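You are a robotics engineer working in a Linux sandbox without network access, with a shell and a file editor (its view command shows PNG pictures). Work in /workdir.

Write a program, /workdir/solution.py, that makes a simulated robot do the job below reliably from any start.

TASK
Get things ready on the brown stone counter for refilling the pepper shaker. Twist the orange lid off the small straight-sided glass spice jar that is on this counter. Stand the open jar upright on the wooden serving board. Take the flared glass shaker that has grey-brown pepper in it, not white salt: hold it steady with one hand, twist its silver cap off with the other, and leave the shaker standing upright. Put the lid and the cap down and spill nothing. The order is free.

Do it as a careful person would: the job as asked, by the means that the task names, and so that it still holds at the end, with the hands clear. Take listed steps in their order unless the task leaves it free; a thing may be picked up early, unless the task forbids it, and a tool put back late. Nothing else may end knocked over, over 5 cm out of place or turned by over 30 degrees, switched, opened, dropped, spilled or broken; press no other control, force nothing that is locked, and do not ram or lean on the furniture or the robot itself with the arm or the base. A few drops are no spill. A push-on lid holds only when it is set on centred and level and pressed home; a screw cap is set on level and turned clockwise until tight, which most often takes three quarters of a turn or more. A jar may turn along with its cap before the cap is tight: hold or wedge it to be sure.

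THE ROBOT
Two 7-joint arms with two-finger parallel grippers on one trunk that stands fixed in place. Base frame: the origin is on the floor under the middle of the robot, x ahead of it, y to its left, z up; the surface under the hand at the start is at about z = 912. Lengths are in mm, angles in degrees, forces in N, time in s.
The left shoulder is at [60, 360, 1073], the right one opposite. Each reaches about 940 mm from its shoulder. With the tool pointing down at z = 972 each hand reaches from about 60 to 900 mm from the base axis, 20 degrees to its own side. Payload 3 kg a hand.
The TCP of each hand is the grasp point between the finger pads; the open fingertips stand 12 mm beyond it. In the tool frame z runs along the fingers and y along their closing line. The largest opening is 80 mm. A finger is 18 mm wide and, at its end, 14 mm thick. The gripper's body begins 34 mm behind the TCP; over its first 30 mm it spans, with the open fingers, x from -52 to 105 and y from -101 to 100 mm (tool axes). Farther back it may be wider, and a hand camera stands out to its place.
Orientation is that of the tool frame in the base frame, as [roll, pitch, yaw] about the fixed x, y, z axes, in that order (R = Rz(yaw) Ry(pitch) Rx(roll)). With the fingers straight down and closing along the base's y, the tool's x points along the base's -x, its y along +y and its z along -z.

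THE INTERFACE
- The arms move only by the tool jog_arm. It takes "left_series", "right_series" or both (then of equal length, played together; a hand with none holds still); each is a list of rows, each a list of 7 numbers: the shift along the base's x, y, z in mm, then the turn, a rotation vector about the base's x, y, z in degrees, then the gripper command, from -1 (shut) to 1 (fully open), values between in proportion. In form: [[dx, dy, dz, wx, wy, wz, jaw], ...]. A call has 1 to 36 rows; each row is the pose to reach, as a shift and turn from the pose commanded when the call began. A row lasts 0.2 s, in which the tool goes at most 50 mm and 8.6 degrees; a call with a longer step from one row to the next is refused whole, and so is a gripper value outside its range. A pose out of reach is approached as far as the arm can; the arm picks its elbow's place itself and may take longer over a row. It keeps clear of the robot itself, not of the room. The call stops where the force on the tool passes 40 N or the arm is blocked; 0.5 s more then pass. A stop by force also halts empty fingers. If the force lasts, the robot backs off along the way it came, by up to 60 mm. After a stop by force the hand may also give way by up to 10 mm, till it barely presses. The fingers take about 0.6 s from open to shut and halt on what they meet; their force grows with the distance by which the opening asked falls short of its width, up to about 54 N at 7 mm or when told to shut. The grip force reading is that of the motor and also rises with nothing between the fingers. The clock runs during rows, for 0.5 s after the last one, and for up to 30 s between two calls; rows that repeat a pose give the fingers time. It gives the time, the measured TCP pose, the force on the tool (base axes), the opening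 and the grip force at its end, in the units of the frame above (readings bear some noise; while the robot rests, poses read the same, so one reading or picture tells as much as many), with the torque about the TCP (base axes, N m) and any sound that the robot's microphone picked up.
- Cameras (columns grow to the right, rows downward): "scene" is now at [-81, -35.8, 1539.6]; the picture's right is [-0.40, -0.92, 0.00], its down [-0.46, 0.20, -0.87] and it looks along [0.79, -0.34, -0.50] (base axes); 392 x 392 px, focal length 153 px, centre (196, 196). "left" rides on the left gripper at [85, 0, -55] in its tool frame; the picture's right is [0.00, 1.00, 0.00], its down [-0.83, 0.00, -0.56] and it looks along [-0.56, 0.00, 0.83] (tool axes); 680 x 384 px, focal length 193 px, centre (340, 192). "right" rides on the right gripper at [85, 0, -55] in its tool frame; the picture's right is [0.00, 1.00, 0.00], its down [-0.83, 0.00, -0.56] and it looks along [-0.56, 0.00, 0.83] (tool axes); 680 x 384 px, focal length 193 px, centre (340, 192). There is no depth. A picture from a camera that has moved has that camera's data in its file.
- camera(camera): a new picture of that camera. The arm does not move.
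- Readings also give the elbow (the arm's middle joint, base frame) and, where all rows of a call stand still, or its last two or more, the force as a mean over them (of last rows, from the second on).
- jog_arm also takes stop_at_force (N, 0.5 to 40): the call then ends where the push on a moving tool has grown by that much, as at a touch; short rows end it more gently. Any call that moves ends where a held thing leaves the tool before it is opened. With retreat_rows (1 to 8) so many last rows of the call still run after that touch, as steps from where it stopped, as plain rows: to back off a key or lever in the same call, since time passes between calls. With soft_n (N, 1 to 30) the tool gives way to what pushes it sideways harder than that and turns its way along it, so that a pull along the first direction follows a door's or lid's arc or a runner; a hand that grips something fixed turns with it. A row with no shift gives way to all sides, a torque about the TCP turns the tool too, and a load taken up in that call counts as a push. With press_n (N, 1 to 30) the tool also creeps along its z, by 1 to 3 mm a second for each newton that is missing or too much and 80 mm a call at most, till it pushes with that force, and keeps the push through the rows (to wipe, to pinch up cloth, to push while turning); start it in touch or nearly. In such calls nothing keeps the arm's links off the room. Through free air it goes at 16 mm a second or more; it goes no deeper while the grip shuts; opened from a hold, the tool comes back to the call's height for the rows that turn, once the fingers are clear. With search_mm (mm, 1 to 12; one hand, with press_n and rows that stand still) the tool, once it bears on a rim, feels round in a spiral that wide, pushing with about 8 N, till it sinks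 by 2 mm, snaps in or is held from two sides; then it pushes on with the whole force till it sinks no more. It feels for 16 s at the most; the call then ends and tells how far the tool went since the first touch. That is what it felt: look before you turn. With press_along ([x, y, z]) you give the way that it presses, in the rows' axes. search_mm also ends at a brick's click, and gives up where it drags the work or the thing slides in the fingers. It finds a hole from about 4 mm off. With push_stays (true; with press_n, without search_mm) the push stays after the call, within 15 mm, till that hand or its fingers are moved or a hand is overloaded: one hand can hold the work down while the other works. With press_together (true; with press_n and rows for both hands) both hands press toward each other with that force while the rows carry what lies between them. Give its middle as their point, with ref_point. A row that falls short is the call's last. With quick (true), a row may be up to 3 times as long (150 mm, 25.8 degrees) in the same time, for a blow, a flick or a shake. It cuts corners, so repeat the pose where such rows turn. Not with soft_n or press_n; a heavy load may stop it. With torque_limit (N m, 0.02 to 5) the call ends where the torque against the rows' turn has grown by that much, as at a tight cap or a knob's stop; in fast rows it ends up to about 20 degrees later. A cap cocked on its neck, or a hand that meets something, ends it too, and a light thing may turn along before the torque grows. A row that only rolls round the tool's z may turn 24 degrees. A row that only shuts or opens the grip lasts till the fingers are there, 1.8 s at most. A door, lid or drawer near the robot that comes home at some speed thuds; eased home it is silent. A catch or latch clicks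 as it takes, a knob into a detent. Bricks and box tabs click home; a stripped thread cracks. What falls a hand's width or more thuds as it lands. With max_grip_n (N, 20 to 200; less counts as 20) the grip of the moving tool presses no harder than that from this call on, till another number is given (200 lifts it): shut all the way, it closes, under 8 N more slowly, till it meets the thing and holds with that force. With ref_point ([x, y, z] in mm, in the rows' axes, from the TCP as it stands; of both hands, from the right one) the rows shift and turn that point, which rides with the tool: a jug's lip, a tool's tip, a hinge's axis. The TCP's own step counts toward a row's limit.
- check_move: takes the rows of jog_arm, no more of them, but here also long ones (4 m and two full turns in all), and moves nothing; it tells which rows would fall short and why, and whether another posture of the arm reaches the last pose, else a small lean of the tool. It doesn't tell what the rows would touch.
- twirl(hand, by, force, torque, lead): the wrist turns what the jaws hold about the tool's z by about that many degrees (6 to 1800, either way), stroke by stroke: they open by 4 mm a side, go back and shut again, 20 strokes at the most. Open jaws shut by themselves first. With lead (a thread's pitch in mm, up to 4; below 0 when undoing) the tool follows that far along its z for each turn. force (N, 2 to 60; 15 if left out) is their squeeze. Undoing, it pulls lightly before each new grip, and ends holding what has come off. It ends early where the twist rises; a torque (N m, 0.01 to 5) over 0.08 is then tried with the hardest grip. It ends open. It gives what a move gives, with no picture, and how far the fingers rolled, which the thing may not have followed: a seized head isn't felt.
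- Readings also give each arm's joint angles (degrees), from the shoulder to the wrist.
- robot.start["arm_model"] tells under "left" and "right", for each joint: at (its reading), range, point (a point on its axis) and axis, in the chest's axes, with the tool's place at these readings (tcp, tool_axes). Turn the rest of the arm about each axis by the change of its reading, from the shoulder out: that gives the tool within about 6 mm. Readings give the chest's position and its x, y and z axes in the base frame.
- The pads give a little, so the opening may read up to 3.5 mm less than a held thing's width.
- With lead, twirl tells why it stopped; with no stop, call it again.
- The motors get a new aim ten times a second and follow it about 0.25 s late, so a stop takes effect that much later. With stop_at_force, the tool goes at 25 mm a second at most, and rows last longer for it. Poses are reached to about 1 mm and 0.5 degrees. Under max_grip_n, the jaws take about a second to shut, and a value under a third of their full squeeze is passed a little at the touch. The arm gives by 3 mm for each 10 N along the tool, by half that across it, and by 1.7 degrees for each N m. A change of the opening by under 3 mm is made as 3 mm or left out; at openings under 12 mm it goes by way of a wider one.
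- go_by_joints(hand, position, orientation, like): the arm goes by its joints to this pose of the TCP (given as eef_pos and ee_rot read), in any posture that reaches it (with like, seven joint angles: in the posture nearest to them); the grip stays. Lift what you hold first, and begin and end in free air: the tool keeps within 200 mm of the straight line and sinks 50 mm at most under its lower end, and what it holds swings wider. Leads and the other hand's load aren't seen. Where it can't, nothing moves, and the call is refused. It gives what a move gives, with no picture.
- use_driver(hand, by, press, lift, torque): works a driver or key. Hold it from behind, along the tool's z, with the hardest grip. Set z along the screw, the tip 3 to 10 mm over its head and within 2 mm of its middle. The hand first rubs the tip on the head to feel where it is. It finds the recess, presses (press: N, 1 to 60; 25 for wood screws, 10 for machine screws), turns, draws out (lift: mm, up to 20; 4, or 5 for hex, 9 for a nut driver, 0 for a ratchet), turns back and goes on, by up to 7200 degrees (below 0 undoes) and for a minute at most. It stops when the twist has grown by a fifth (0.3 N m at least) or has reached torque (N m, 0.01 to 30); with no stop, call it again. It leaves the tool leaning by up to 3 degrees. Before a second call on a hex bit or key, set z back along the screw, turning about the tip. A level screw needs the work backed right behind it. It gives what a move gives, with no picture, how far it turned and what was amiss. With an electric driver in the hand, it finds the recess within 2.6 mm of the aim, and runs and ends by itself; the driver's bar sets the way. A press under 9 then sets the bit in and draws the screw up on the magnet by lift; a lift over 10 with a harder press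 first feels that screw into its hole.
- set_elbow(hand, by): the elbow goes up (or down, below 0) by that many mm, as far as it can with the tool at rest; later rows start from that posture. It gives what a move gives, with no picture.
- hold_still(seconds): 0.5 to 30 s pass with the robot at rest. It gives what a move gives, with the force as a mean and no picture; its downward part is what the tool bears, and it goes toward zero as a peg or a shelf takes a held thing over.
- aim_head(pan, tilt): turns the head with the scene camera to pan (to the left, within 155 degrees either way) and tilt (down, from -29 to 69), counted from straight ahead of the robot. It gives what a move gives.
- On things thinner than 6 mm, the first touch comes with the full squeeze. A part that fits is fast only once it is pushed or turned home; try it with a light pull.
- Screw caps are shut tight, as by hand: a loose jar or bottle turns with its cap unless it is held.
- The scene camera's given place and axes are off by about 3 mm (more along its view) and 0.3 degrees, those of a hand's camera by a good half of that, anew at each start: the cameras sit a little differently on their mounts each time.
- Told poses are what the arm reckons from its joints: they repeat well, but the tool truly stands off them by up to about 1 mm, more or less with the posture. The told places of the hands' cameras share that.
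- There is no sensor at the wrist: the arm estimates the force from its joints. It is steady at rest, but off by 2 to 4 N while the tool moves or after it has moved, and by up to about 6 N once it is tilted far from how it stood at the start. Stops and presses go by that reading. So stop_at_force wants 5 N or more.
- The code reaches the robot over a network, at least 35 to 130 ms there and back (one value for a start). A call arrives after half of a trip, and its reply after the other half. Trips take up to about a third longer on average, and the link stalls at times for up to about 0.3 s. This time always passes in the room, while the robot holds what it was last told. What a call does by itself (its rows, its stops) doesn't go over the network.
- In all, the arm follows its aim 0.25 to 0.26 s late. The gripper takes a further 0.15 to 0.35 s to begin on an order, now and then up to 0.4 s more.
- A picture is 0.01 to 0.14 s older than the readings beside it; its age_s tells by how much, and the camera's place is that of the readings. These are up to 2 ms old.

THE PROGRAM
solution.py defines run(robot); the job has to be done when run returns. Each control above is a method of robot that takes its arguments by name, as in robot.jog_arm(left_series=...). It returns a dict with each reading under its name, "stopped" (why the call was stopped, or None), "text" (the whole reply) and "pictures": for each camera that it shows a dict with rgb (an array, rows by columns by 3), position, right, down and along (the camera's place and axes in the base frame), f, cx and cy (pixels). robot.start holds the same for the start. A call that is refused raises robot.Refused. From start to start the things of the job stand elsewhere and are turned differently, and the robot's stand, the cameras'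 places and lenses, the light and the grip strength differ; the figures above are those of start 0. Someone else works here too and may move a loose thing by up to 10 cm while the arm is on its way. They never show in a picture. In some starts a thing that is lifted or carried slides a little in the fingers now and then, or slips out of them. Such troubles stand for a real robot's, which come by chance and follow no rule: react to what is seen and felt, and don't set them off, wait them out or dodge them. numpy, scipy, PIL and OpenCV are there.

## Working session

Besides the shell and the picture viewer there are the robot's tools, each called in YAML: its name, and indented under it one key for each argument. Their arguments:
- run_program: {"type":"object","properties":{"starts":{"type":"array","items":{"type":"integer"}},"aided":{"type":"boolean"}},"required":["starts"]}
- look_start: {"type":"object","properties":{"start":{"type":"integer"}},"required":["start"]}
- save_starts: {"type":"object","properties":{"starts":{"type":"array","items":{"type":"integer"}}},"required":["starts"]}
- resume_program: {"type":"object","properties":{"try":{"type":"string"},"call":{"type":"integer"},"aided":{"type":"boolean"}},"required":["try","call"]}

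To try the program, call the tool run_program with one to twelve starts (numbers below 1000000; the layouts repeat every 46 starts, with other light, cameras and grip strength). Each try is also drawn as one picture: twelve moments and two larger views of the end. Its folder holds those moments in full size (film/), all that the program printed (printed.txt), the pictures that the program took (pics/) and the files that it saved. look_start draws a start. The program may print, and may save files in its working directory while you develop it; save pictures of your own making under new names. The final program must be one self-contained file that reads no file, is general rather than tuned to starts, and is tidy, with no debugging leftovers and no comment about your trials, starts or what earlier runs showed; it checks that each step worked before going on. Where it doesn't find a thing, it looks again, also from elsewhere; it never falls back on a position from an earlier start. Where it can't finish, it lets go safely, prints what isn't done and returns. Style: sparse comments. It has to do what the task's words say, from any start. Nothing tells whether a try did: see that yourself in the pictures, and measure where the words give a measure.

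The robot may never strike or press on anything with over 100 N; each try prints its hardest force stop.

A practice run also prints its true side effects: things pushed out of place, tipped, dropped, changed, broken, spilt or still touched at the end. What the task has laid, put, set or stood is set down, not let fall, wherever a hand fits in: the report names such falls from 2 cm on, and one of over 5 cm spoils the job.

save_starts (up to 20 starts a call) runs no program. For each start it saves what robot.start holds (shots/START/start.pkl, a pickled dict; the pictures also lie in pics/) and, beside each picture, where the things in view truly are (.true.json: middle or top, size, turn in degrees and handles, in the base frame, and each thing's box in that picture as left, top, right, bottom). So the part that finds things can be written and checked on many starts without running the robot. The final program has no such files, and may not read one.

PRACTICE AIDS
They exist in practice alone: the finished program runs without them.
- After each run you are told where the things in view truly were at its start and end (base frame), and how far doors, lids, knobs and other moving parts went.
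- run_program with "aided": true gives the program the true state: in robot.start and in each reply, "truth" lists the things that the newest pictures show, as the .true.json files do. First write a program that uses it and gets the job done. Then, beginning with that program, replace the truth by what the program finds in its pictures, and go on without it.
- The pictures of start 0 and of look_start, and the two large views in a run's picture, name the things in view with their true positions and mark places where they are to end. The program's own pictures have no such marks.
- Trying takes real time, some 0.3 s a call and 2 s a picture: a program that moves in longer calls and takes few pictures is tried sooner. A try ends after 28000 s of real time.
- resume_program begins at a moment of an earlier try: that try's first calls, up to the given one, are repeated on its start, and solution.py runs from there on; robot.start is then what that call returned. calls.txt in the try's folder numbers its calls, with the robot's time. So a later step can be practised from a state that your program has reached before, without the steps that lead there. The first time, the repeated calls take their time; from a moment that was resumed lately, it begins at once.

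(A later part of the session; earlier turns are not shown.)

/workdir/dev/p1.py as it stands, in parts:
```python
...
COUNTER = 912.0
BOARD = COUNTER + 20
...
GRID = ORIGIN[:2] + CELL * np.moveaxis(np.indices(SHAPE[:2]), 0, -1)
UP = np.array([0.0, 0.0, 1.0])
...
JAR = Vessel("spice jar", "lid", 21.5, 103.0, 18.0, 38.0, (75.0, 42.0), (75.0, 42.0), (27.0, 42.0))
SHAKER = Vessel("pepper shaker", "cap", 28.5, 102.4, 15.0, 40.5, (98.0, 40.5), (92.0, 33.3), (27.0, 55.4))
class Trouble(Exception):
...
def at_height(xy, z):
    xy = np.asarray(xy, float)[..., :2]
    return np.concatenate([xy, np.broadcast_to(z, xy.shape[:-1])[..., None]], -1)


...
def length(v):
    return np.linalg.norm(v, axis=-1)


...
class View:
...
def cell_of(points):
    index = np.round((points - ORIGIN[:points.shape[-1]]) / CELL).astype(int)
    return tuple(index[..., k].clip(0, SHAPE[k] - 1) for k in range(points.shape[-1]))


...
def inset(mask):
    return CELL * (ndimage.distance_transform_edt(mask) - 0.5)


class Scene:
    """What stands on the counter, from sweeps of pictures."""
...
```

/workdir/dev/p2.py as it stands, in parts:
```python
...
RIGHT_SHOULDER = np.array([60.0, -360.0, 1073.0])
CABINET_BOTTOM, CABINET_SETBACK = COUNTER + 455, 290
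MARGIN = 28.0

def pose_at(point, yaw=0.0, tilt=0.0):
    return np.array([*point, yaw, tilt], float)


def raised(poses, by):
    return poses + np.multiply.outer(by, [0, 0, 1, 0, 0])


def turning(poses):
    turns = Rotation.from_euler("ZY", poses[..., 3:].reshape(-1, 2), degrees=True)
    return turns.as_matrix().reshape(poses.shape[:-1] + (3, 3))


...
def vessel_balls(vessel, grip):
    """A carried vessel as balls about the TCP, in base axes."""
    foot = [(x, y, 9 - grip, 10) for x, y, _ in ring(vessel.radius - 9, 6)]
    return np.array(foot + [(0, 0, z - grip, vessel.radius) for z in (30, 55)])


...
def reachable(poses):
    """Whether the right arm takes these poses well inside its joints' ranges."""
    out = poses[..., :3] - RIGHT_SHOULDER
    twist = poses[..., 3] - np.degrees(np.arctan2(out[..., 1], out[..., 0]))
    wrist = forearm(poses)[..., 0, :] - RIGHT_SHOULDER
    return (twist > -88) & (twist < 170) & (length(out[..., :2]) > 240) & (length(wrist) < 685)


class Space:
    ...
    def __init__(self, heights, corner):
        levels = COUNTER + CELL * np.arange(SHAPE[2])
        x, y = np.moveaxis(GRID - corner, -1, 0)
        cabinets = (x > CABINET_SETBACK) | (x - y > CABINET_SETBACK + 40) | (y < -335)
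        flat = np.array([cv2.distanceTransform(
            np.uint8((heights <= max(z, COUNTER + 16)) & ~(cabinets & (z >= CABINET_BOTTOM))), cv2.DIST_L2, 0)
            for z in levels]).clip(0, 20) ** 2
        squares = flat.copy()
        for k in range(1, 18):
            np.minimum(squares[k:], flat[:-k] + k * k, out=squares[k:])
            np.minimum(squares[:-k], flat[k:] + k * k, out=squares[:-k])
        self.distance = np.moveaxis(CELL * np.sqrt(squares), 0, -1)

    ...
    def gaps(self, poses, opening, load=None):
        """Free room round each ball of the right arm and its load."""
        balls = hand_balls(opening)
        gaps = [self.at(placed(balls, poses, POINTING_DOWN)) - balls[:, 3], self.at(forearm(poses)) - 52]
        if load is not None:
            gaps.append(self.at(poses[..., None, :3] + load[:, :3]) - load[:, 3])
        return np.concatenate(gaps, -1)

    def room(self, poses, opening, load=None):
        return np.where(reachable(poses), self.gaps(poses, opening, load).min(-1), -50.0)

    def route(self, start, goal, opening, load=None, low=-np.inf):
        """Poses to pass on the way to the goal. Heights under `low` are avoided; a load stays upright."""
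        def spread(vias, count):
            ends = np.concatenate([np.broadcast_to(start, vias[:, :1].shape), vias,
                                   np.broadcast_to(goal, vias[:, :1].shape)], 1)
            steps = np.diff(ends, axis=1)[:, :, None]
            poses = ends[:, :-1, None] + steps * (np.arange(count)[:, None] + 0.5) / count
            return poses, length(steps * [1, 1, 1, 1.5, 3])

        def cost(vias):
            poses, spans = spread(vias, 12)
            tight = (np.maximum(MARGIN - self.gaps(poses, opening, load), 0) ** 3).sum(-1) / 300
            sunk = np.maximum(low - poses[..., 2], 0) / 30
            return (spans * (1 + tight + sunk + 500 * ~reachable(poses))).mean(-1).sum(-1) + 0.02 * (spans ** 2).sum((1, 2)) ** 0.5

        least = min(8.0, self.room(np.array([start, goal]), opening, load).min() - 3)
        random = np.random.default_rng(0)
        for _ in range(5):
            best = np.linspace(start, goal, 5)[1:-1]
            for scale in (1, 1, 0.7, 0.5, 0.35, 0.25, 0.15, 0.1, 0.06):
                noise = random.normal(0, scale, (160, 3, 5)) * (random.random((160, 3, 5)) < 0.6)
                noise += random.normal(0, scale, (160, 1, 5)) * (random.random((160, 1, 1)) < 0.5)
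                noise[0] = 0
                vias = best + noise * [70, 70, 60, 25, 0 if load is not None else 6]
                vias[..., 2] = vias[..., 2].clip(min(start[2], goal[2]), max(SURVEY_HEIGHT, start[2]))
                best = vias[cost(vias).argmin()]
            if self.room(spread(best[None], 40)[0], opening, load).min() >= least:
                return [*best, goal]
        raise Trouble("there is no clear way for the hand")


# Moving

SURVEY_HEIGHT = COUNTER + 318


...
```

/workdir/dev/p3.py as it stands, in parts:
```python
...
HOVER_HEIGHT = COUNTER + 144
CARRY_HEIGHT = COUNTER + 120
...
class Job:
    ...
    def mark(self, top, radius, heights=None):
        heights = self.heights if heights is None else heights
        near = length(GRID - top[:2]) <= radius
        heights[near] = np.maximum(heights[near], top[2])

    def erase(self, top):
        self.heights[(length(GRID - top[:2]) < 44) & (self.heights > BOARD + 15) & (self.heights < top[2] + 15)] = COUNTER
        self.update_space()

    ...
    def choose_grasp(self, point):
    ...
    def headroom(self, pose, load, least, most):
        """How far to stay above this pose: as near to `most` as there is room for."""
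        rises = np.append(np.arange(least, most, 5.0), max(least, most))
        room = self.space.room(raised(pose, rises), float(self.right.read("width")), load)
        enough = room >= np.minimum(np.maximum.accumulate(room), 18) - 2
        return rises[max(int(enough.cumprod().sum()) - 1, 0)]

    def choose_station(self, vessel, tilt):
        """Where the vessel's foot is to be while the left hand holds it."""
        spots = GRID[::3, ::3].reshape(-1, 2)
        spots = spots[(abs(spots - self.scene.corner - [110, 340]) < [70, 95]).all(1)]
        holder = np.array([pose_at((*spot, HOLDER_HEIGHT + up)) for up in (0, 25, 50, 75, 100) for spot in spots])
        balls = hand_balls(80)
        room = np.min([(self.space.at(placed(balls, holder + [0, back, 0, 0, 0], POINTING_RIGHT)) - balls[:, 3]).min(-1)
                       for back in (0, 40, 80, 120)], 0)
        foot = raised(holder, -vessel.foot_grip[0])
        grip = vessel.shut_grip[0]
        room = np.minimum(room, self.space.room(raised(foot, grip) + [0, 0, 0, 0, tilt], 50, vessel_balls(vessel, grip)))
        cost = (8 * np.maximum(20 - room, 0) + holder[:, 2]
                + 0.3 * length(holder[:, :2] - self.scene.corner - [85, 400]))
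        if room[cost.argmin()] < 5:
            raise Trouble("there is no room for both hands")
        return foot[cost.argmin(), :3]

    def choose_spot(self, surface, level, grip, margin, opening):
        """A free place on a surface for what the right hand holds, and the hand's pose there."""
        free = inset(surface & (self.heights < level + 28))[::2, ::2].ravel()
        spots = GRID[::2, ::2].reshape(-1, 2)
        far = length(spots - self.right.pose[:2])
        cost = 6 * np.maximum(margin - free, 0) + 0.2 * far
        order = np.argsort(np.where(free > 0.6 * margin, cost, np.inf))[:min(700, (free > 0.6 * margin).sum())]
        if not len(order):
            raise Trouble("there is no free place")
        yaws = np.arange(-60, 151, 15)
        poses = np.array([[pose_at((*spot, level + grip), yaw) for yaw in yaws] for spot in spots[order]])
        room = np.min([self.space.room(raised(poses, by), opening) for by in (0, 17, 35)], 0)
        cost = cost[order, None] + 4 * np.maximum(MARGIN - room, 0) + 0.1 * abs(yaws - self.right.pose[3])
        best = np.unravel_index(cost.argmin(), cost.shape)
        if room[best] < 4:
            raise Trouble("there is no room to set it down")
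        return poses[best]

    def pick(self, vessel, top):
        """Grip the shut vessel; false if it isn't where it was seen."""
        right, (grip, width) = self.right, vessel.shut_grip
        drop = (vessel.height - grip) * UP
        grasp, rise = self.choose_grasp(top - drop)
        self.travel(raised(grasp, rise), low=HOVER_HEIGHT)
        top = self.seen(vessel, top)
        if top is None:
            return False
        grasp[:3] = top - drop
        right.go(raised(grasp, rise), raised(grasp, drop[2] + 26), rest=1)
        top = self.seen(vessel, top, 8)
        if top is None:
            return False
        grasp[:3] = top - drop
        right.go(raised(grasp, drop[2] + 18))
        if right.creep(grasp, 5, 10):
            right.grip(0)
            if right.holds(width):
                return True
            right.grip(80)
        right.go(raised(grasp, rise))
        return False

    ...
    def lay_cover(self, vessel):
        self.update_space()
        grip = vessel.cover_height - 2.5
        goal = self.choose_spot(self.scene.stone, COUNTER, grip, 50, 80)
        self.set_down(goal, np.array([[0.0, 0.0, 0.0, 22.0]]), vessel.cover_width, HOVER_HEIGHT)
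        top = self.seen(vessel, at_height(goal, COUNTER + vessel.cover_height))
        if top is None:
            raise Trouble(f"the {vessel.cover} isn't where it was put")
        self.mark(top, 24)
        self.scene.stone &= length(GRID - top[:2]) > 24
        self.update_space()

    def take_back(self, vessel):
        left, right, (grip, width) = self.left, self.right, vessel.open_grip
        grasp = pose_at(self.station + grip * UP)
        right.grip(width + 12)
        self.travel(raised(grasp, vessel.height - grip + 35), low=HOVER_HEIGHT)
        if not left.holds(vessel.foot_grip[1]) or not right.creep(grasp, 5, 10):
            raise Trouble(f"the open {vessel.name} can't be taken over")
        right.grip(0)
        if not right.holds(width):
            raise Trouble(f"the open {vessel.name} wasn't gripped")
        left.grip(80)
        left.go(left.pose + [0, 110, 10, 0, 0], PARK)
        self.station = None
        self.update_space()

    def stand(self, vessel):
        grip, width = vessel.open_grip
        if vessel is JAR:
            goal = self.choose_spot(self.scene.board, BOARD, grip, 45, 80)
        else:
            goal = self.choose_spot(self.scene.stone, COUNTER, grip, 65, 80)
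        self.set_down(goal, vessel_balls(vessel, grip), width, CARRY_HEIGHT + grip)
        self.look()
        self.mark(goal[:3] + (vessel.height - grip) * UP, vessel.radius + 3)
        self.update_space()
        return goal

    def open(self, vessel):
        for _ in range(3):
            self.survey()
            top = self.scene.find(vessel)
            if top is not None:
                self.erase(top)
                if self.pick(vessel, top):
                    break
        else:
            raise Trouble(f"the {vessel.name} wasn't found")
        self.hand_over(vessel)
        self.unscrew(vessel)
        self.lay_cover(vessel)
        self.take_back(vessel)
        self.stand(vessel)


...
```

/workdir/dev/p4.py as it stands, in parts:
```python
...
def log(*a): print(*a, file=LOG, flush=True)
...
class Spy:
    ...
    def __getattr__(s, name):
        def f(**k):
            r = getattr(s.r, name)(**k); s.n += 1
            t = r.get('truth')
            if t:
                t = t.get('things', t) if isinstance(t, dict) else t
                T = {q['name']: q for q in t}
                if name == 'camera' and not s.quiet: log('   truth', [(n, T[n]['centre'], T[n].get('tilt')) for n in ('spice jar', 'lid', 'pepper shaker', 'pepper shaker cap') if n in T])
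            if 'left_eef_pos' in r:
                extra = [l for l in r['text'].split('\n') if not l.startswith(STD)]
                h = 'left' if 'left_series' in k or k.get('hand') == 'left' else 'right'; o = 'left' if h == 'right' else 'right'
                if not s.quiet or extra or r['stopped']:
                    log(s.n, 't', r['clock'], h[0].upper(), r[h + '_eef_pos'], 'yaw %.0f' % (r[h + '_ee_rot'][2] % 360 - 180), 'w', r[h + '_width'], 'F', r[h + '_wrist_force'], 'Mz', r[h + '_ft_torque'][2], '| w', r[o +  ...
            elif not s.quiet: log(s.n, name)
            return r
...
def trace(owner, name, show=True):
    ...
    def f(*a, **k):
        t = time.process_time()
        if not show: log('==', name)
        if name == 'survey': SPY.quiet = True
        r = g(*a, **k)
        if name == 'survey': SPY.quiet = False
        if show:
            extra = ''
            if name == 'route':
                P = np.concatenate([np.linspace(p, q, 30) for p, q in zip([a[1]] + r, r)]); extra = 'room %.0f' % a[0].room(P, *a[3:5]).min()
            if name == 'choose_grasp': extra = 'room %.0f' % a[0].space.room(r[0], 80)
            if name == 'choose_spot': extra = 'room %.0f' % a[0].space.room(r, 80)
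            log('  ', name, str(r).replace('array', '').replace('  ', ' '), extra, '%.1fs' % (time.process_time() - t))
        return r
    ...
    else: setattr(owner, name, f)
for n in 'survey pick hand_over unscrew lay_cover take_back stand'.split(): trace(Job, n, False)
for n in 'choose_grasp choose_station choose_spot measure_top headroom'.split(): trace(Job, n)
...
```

View /workdir/dev/m1.png

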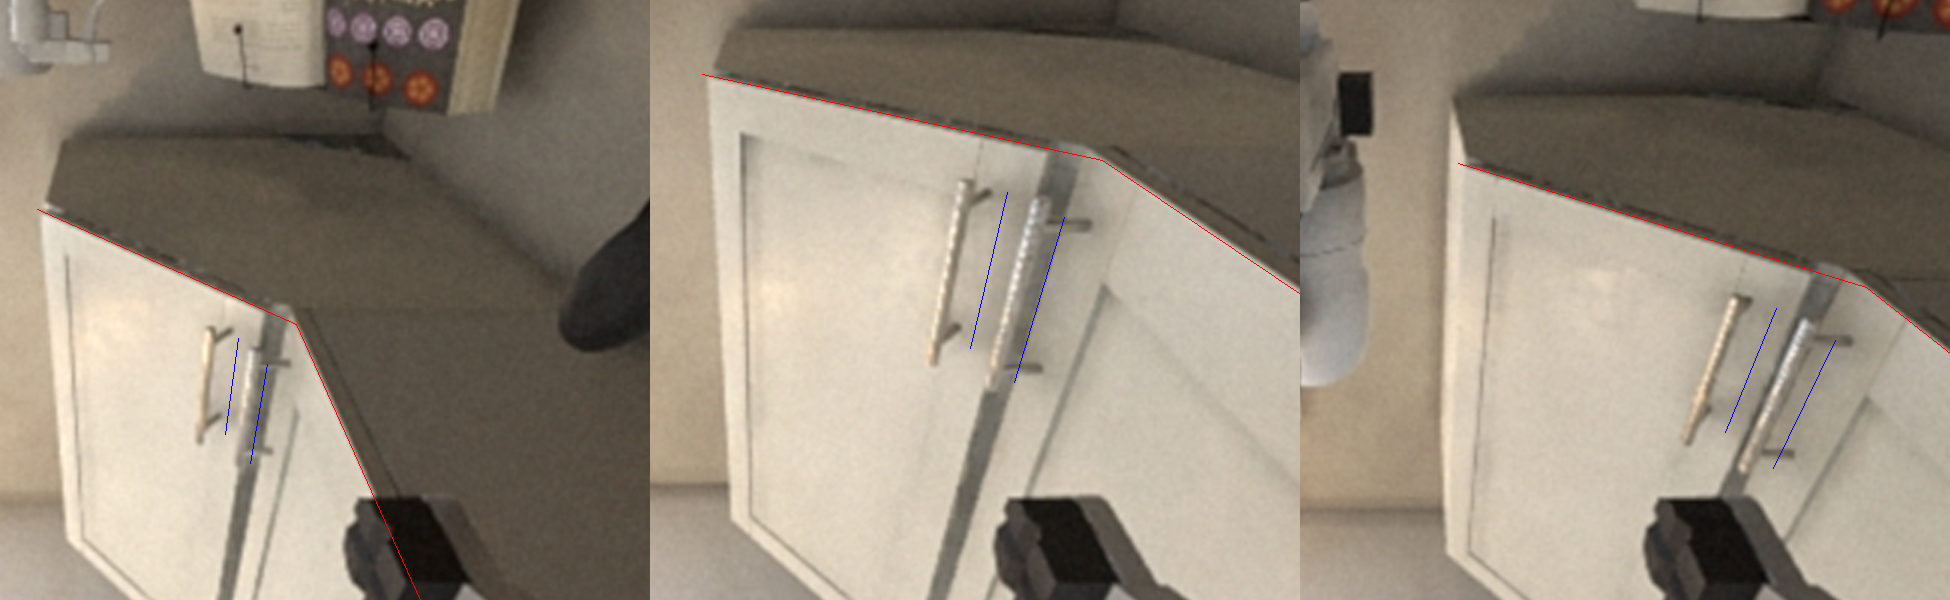

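```bash
cd /workdir/dev
python - <<'E'
s=open('p2.py').read()
s=s.replace("CABINET_BOTTOM, CABINET_SETBACK = COUNTER + 455, 290\n","CABINET_BOTTOM = COUNTER + 475\n")
s=s.replace("cabinets = (x > CABINET_SETBACK) | (x - y > CABINET_SETBACK + 40) | (y < -335)","cabinets = (x > 348) | (x - y > 392) | (y < -335) | (np.hypot(x - 305, y + 55) < 48)")
a=s.index("    def route(");b=s.index("# Moving")
s=s[:a]+'''    def route(self, start, goal, opening, load=None, low=-np.inf):
        """Poses to pass on the way to the goal. Heights under `low` are avoided; a load stays upright."""
        def toll(poses):
            tight = (np.maximum(MARGIN - self.gaps(poses, opening, load), 0) ** 3).sum(-1) / 300
            return 1 + tight + np.maximum(low - poses[..., 2], 0) / 30 + 500 * ~reachable(poses)

        def candidates(via, scale):
            noise = random.normal(0, scale, (300, 5)) * (random.random((300, 5)) < 0.7)
            poses = via + noise * [70, 70, 60, 25, 6 * (load is None)]
            poses[:, 2] = poses[:, 2].clip(min(start[2], goal[2]), max(SURVEY_HEIGHT, start[2]))
            return np.array([via, *poses[(toll(poses) * random.random(300) ** 0.5).argsort()[:round(10 + 14 * scale)]]])

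        def cheapest(layers):
            paths, costs = start[None, None], np.zeros(1)
            for layer in layers:
                ends = paths[:, None, -1]
                spans = length((layer - ends) * [1, 1, 1, 1.5, 3])
                costs = costs[:, None] + spans * (toll(between(ends, layer, 9)).mean(-1) + spans / 3000)
                paths, costs = np.concatenate([paths[costs.argmin(0)], layer[:, None]], 1), costs.min(0)
            return paths[0]

        if toll(between(start, goal, 40)).mean() < 1.05:
            return [goal]
        random = np.random.default_rng(0)
        ends = self.room(np.array([start, goal]), opening, load).min()
        for wanted in (18, 14, 11, 8, 6):
            path = np.linspace(start, goal, 6)
            for scale in (1.5, 1, 0.6, 0.35, 0.2, 0.1):
                path = cheapest([candidates(via, scale) for via in path[1:-1]] + [goal[None]])
            if self.room(between(path[:-1], path[1:], 40), opening, load).min() >= min(wanted, ends - 5):
                return list(path[1:])
        raise Trouble("there is no clear way for the hand")


'''+s[b:]
s=s.replace('''def turning(poses):''','''def between(a, b, count):
    return a[..., None, :] + (b - a)[..., None, :] * (np.arange(count)[:, None] + 0.5) / count


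def turning(poses):''')
open('p2.py','w').write(s)
E
cat > synth.py <<'E'
import pickle,os
from common import load,room
from p1 import *
if not os.path.exists('/tmp/base.pkl'):
    S,T=pickle.load(open('/tmp/sw.pkl','rb'))['49']; sc=Scene([[View(*v) for v in w] for w in S])
    pickle.dump((sc.heights,sc.board,sc.stone,T),open('/tmp/base.pkl','wb'))
H0,B0,S0,T0=pickle.load(open('/tmp/base.pkl','rb'))
def local(P,b):
    a=np.radians(b['yaw']); return (P-b['centre'][:2])@np.array([[np.cos(a),-np.sin(a)],[np.sin(a),np.cos(a)]])
def world(L,b):
    a=np.radians(b['yaw']); return L@np.array([[np.cos(a),-np.sin(a)],[np.sin(a),np.cos(a)]]).T+b['centre'][:2]
b0=T0['wooden serving board']
Hb=H0.copy(); Hb[(abs(local(GRID,b0))<[160,96]).all(-1)]=915
for n in('spice jar','pepper shaker'): Hb[length(GRID-T0[n]['centre'][:2])<45]=915
class Sc: pass
def synth(i):
    s,T=load(i); off=room(T); sc=Sc(); sc.corner=np.array([320,-485])+off
    H=Hb[cell_of(GRID-off+[100,0])].copy(); b=T['wooden serving board']; L=local(GRID,b); m=(abs(L)<[147,83]).all(-1)
    src=cell_of(world(L,b0)); H[m]=np.maximum(H[m],np.maximum(H0[src][m],934)); sc.board=B0[src]&m
    tops={}
    for n,V in(('spice jar',JAR),('pepper shaker',SHAKER)):
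        H[length(GRID-T[n]['centre'][:2])<V.radius+4]=1017; tops[V]=at_height(T[n]['centre'],912+V.height)
    sc.heights=H; sc.stone=(H>0)&(H<928)&(GRID[...,1]<-20+off[1]); sc.tops=tops; sc.T=T
    return sc
E
cat > tp2.py <<'E'
import sys,time
from synth import synth,local
import synth as sy
exec(open('p1.py').read()+open('p2.py').read()+open('p3.py').read())
np.set_printoptions(precision=0,suppress=True,linewidth=200)
class FH:
    pose=pose_at((400,-300,1230))
    def read(s,n): return 42
def rt(j,a,b,o,l,low):
    try: r=j.space.route(a,b,o,l,low)
    except Trouble: return -99
    return j.space.room(np.concatenate([np.linspace(p,q,30) for p,q in zip([a]+r,r)]),o,l).min()
def f(p): return ','.join('%.0f'%v for v in p)
for s in sys.argv[1:] or range(46):
    t=time.time(); j=Job.__new__(Job); j.scene=synth(int(s)); j.station=None; j.right=FH(); j.left=FH(); j.heights=j.scene.heights.copy(); out=f'{s}'
    for V,top in zip((JAR,SHAKER),j.scene.tops.values()):
        j.erase(top)
        g,rise=j.choose_grasp(top-(V.height-V.shut_grip[0])*UP); a=pose_at((j.scene.corner[0]+180,-450,1240),0,-25)
        load=vessel_balls(V,V.shut_grip[0]); st=j.choose_station(V,g[4]); h=j.headroom(g,load,35,CARRY_HEIGHT+V.shut_grip[0]-g[2]); e=pose_at(st+V.shut_grip[0]*UP,0,g[4])
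        out+=' | %s g %s room %.0f in %.0f lift %.0f out %.0f st %s'%(V.cover,f(g[3:]),j.space.room(g,80),rt(j,a,raised(g,rise),80,None,HOVER_HEIGHT),h,rt(j,raised(g,h),e,42,load,CARRY_HEIGHT+V.shut_grip[0]),f(st-[*j.scene.corner,0]))
        j.right.pose=e*[1,1,1,1,0]
        if V is JAR:
            b=j.choose_spot(j.scene.board,BOARD,75,45,80); h=j.headroom(b,load,35,CARRY_HEIGHT+75-b[2])
            out+=' board %s room %.0f inset %.0f way %.0f'%(f([*local(b[:2],j.scene.T['wooden serving board']),b[3]]),j.space.room(b,80),inset(j.scene.board)[cell_of(b[:2])],rt(j,j.right.pose,raised(b,h),42,load,CARRY_HEIGHT+75))
            j.mark(b[:3]+10*UP,25)
    print(out,'%.0fs'%(time.time()-t),flush=True)
E
python tp2.py 40 3 34 35 0
```

```text
40 | lid g 0,0 room 47 in 48 lift 120 out 48 st 90,405,1050 board 11,33,30 room 27 inset 47 way 17 | cap g 80,-10 room 27 in 21 lift 75 out 16 st 90,405,1050 4s
3 | lid g -10,0 room 32 in 48 lift 120 out 48 st 90,405,1050 board -4,20,-45 room 32 inset 48 way 24 | cap g 120,-20 room 29 in 23 lift 75 out 19 st 90,405,1050 6s
34 | lid g 0,0 room 44 in 47 lift 120 out 48 st 80,405,1050 board -7,33,-15 room 41 inset 47 way 48 | cap g -30,10 room 37 in 24 lift 65 out 19 st 80,405,1050 3s
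35 | lid g 20,0 room 35 in 41 lift 120 out 48 st 85,405,1050 board 7,34,30 room 32 inset 45 way 25 | cap g -30,0 room 27 in 24 lift 60 out 19 st 85,405,1050 4s
0 | lid g 0,0 room 32 in 48 lift 120 out 48 st 85,405,1050 board 3,-51,-30 room 27 inset 28 way 14 | cap g 0,0 room 46 in 48 lift 120 out 48 st 85,405,1050 2s
```

```bash
cd /workdir/dev; (python tp2.py $(seq 0 22) > /tmp/a.txt 2>&1 &  python tp2.py $(seq 23 45) > /tmp/b.txt 2>&1; wait); cat /tmp/a.txt /tmp/b.txt | sed 's/ st [0-9,]*//g; s/room/r/g'
```

```text
0 | lid g 0,0 r 32 in 48 lift 120 out 48 board 3,-51,-30 r 27 inset 28 way 14 | cap g 0,0 r 46 in 48 lift 120 out 48 3s
1 | lid g -10,0 r 31 in 48 lift 120 out 25 board -1,29,0 r 17 inset 51 way 17 | cap g 0,0 r 48 in 48 lift 120 out 48 2s
2 | lid g 0,0 r 48 in 48 lift 120 out 48 board -3,29,0 r 13 inset 48 way 13 | cap g 40,0 r 33 in 26 lift 120 out 44 3s
3 | lid g -10,0 r 32 in 48 lift 120 out 48 board -4,20,-45 r 32 inset 48 way 24 | cap g 120,-20 r 29 in 23 lift 75 out 19 5s
4 | lid g 0,0 r 31 in 48 lift 120 out 48 board 1,30,15 r 29 inset 52 way 20 | cap g 0,0 r 48 in 48 lift 120 out 48 2s
5 | lid g -50,0 r 32 in 46 lift 120 out 48 board -7,27,15 r 29 inset 48 way 17 | cap g 0,0 r 48 in 48 lift 120 out 48 2s
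6 | lid g -40,0 r 41 in 48 lift 120 out 48 board 1,32,15 r 31 inset 48 way 20 | cap g 0,0 r 48 in 48 lift 120 out 48 2s
7 | lid g 0,0 r 48 in 48 lift 120 out 48 board 0,28,15 r 29 inset 52 way 19 | cap g -40,0 r 30 in 29 lift 120 out 48 2s
8 | lid g 0,0 r 48 in 48 lift 120 out 48 board -1,9,15 r 10 inset 40 way 11 | cap g -80,-10 r 33 in 33 lift 120 out 48 2s
9 | lid g 0,0 r 48 in 48 lift 120 out 48 board 1,31,15 r 31 inset 48 way 19 | cap g 0,0 r 48 in 48 lift 120 out 48 2s
10 | lid g 0,0 r 45 in 48 lift 120 out 48 board -1,26,30 r 31 inset 51 way 21 | cap g 0,0 r 48 in 48 lift 120 out 48 1s
11 | lid g 0,0 r 48 in 48 lift 120 out 48 board 13,33,30 r 29 inset 47 way 37 | cap g -60,-10 r 31 in 29 lift 120 out 39 1s
12 | lid g 0,0 r 48 in 48 lift 120 out 48 board 1,20,0 r 29 inset 49 way 32 | cap g -40,0 r 37 in 42 lift 120 out 48 1s
13 | lid g -10,0 r 28 in 48 lift 120 out 30 board -0,19,15 r 20 inset 48 way 19 | cap g 0,0 r 48 in 48 lift 120 out 48 2s
14 | lid g 0,0 r 48 in 48 lift 120 out 48 board 5,31,0 r 34 inset 47 way 48 | cap g -60,-20 r 31 in 34 lift 120 out 29 1s
15 | lid g 0,0 r 48 in 48 lift 120 out 48 board 1,24,30 r 29 inset 51 way 30 | cap g 0,0 r 32 in 35 lift 120 out 48 1s
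16 | lid g 40,0 r 41 in 48 lift 120 out 48 board 1,32,15 r 31 inset 48 way 19 | cap g 0,0 r 48 in 48 lift 120 out 48 2s
17 | lid g 0,0 r 48 in 48 lift 120 out 48 board 1,16,30 r 28 inset 45 way 17 | cap g 10,0 r 27 in 28 lift 80 out 19 4s
18 | lid g 0,0 r 45 in 48 lift 120 out 48 board 12,33,15 r 29 inset 48 way 40 | cap g -20,0 r 34 in 28 lift 120 out 47 1s
19 | lid g 0,0 r 47 in 48 lift 120 out 48 board 0,28,15 r 23 inset 52 way 19 | cap g -20,0 r 35 in 29 lift 120 out 48 2s
20 | lid g 0,0 r 48 in 48 lift 120 out 48 board -11,29,0 r 17 inset 42 way 17 | cap g 0,0 r 37 in 27 lift 120 out 47 2s
21 | lid g -40,0 r 32 in 48 lift 120 out 48 board 0,23,15 r 31 inset 51 way 18 | cap g 0,0 r 48 in 48 lift 120 out 48 2s
22 | lid g 0,0 r 45 in 48 lift 120 out 48 board -1,19,0 r 7 inset 47 way 12 | cap g 0,0 r 48 in 48 lift 120 out 48 2s
23 | lid g 0,0 r 48 in 48 lift 120 out 48 board 0,28,15 r 29 inset 52 way 19 | cap g -10,0 r 28 in 28 lift 120 out 48 3s
24 | lid g 0,0 r 48 in 48 lift 120 out 48 board 2,19,15 r 20 inset 47 way 19 | cap g 0,0 r 48 in 48 lift 120 out 48 2s
25 | lid g 0,0 r 48 in 48 lift 120 out 48 board 8,-51,-30 r 24 inset 28 way 17 | cap g 0,0 r 48 in 39 lift 120 out 48 2s
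26 | lid g 0,0 r 47 in 48 lift 120 out 48 board -1,-51,-30 r 27 inset 28 way 17 | cap g 0,0 r 48 in 48 lift 120 out 48 2s
27 | lid g -10,0 r 29 in 48 lift 120 out 48 board 1,29,15 r 29 inset 52 way 20 | cap g 0,0 r 48 in 48 lift 120 out 48 2s
28 | lid g 0,0 r 48 in 48 lift 120 out 48 board 0,28,15 r 29 inset 52 way 19 | cap g -30,-10 r 28 in 27 lift 120 out 39 2s
29 | lid g 0,0 r 48 in 48 lift 120 out 48 board 1,31,15 r 23 inset 48 way 19 | cap g 0,0 r 48 in 48 lift 120 out 48 2s
30 | lid g 0,0 r 48 in 48 lift 120 out 48 board 1,25,15 r 23 inset 52 way 19 | cap g 30,0 r 36 in 25 lift 120 out 48 3s
31 | lid g 0,0 r 48 in 48 lift 120 out 48 board 6,-51,-30 r 22 inset 28 way 17 | cap g 0,0 r 48 in 48 lift 120 out 48 2s
32 | lid g 0,0 r 48 in 48 lift 120 out 48 board 1,19,15 r 20 inset 48 way 19 | cap g -50,0 r 39 in 37 lift 120 out 48 2s
33 | lid g -40,0 r 29 in 45 lift 120 out 48 board 15,34,15 r 29 inset 48 way 25 | cap g 0,0 r 48 in 48 lift 120 out 48 1s
34 | lid g 0,0 r 44 in 47 lift 120 out 48 board -7,33,-15 r 41 inset 47 way 48 | cap g -30,10 r 37 in 24 lift 65 out 19 3s
35 | lid g 20,0 r 35 in 41 lift 120 out 48 board 7,34,30 r 32 inset 45 way 25 | cap g -30,0 r 27 in 24 lift 60 out 19 3s
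36 | lid g 0,0 r 45 in 48 lift 120 out 48 board -4,21,30 r 33 inset 47 way 24 | cap g 0,0 r 28 in 27 lift 75 out 18 4s
37 | lid g 0,0 r 45 in 48 lift 120 out 48 board -4,19,0 r 9 inset 45 way 12 | cap g 0,0 r 48 in 43 lift 120 out 48 2s
38 | lid g -20,0 r 36 in 48 lift 120 out 48 board 9,33,15 r 33 inset 48 way 30 | cap g 0,0 r 33 in 42 lift 120 out 48 1s
39 | lid g 0,0 r 46 in 48 lift 120 out 48 board 16,34,15 r 29 inset 45 way 40 | cap g 0,0 r 40 in 32 lift 120 out 48 1s
40 | lid g 0,0 r 47 in 48 lift 120 out 48 board 11,33,30 r 27 inset 47 way 17 | cap g 80,-10 r 27 in 21 lift 75 out 16 4s
41 | lid g 0,0 r 48 in 48 lift 120 out 48 board -7,23,15 r 29 inset 47 way 17 | cap g -60,0 r 35 in 42 lift 120 out 48 2s
42 | lid g 0,0 r 48 in 48 lift 120 out 48 board 2,9,15 r 13 inset 41 way 15 | cap g -50,0 r 29 in 39 lift 120 out 48 2s
43 | lid g 0,0 r 46 in 48 lift 120 out 48 board -6,19,15 r 5 inset 44 way 6 | cap g 0,0 r 48 in 48 lift 120 out 48 2s
44 | lid g 0,0 r 46 in 48 lift 120 out 48 board -1,-51,-30 r 27 inset 28 way 17 | cap g -70,-10 r 27 in 29 lift 120 out 38 2s
45 | lid g 0,0 r 46 in 48 lift 120 out 48 board 4,9,15 r 11 inset 41 way 12 | cap g 0,0 r 48 in 48 lift 120 out 48 2s
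```

```bash
cd /workdir/dev; python - <<'E'
s=open('p3.py').read()
a=s.index("    def choose_spot(");b=s.index("    def pick(")
s=s[:a]+'''    def choose_spot(self, surface, level, grip, margin, tilts=(0,)):
        """The hand's pose for putting something on a free place of a surface."""
        free = inset(surface & (self.heights < level + 28)).ravel()
        spots = GRID.reshape(-1, 2)
        cost = 0.3 * np.maximum(margin - free, 0) ** 2 + 0.2 * length(spots - self.right.pose[:2])
        order = [k for k in cost.argsort() if free[k] > 0.6 * margin][:2400 // len(tilts) ** 2]
        if not order:
            raise Trouble("there is no free place")
        order = order[::1 + len(order) // 400]
        turns = np.array([(yaw, tilt) for yaw in range(-60, 151, 15) for tilt in tilts])
        poses = np.array([[(*spot, level + grip, *turn) for turn in turns] for spot in spots[order]])
        room = np.min([self.space.room(raised(poses, by), 80) for by in (0, 20, 45)], 0)
        cost = cost[order, None] + 4 * np.maximum(MARGIN - room, 0) + abs(turns - [self.right.pose[3], 0]) @ [0.1, 0.4]
        best = np.unravel_index(cost.argmin(), cost.shape)
        if room[best] < 4:
            raise Trouble("there is no room to set it down")
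        return poses[best]

'''+s[b:]
s=s.replace("self.choose_spot(self.scene.stone, COUNTER, grip, 50, 80)","self.choose_spot(self.scene.stone, COUNTER, grip, 55)")
s=s.replace('''    def take_back(self, vessel):
        left, right, (grip, width) = self.left, self.right, vessel.open_grip
        grasp = pose_at(self.station + grip * UP)
''','''    def take_back(self, vessel, tilt):
        left, right, (grip, width) = self.left, self.right, vessel.open_grip
        grasp = pose_at(self.station + grip * UP, 0, tilt)
''')
s=s.replace('''        if vessel is JAR:
            goal = self.choose_spot(self.scene.board, BOARD, grip, 45, 80)
        else:
            goal = self.choose_spot(self.scene.stone, COUNTER, grip, 65, 80)
''','''        if vessel is JAR:
            goal = self.choose_spot(self.scene.board, BOARD, grip, 45, (0, -10, -20))
        self.take_back(vessel, goal[4] if vessel is JAR else 0)
        if vessel is SHAKER:
            goal = self.choose_spot(self.scene.stone, COUNTER, grip, 65)
''')
s=s.replace("        self.take_back(vessel)\n        self.stand(vessel)","        self.stand(vessel)")
s=s.replace("for up in (0, 25, 50, 75, 100)","for up in (0, 10, 20, 30, 50, 75, 100)").replace("8 * np.maximum(20 - room, 0) + holder","8 * np.maximum(12 - room, 0) + holder")
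open('p3.py','w').write(s)
s=open('p4.py').read()
a=s.index("                T = {q['name']");b=s.index("            if 'left_eef_pos' in r:")
s=s[:a]+'''                for q in t:
                    n = q['name']; c = np.array([*q['centre'], q.get('tilt') or 0], float)
                    if sum(o['name'] == n for o in t) > 1 or any(w in n for w in ('tealight', 'sponge', 'drawer', 'knob')): continue
                    if n in s.T and abs(c - s.T[n]).max() > 1.5 or n not in s.T and n in ('spice jar', 'pepper shaker', 'wooden serving board'):
                        log('   TRUTH', s.n, n, c); s.T[n] = c
                    s.T.setdefault(n, c)
'''+s[b:]
s=s.replace("elif not s.quiet: log(s.n, name)","elif not s.quiet and name != 'camera': log(s.n, name)")
s=s.replace("log('  ', name, str(r)","log('  ', name, str(len(r) if name == 'route' else r)")
s=s.replace("for n in 'survey pick hand_over unscrew lay_cover take_back stand'","for n in 'survey pick hand_over unscrew lay_cover take_back set_down stand'")
open('p4.py','w').write(s)
s=open('tp2.py').read()
s=s.replace("BOARD,75,45,80)","BOARD,75,45,(0,-10,-20))").replace("b[3]])","*b[3:]])").replace("rt(j,j.right.pose,raised(b,h)","rt(j,j.right.pose+[0,0,0,0,b[4]],raised(b,h)")
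open('tp2.py','w').write(s)
E
python tp2.py 0 1 2 8 22 37 42 43 45 26 | sed 's/.*board//'; cat p1.py p2.py p3.py p4.py > ../solution.py
```

```text
 0,4,30,-10 room 16 inset 37 way 16 | cap g 0,0 room 48 in 48 lift 120 out 48 st 85,405,1035 2s
 -17,19,-60,0 room 28 inset 38 way 19 | cap g 0,0 room 48 in 48 lift 120 out 48 st 85,395,1035 3s
 -13,39,-60,-20 room 28 inset 40 way 19 | cap g 40,0 room 33 in 26 lift 120 out 44 st 85,405,1035 2s
 -15,20,-45,-20 room 19 inset 38 way 17 | cap g -80,-10 room 33 in 33 lift 120 out 48 st 80,405,1035 2s
 -16,20,-60,-20 room 24 inset 38 way 17 | cap g 0,0 room 48 in 48 lift 120 out 48 st 80,405,1035 2s
 -14,20,-45,-20 room 20 inset 38 way 17 | cap g 0,0 room 48 in 43 lift 120 out 48 st 80,405,1035 2s
 -12,29,-60,-20 room 25 inset 42 way 26 | cap g -50,0 room 29 in 39 lift 120 out 48 st 90,395,1035 2s
 -16,20,-45,-20 room 20 inset 38 way 17 | cap g 0,0 room 48 in 48 lift 120 out 48 st 85,405,1035 2s
 -15,20,-45,-20 room 20 inset 38 way 17 | cap g 0,0 room 48 in 48 lift 120 out 48 st 90,395,1035 2s
 -4,14,-60,-20 room 20 inset 41 way 25 | cap g 0,0 room 48 in 48 lift 120 out 48 st 90,405,1035 2s
```

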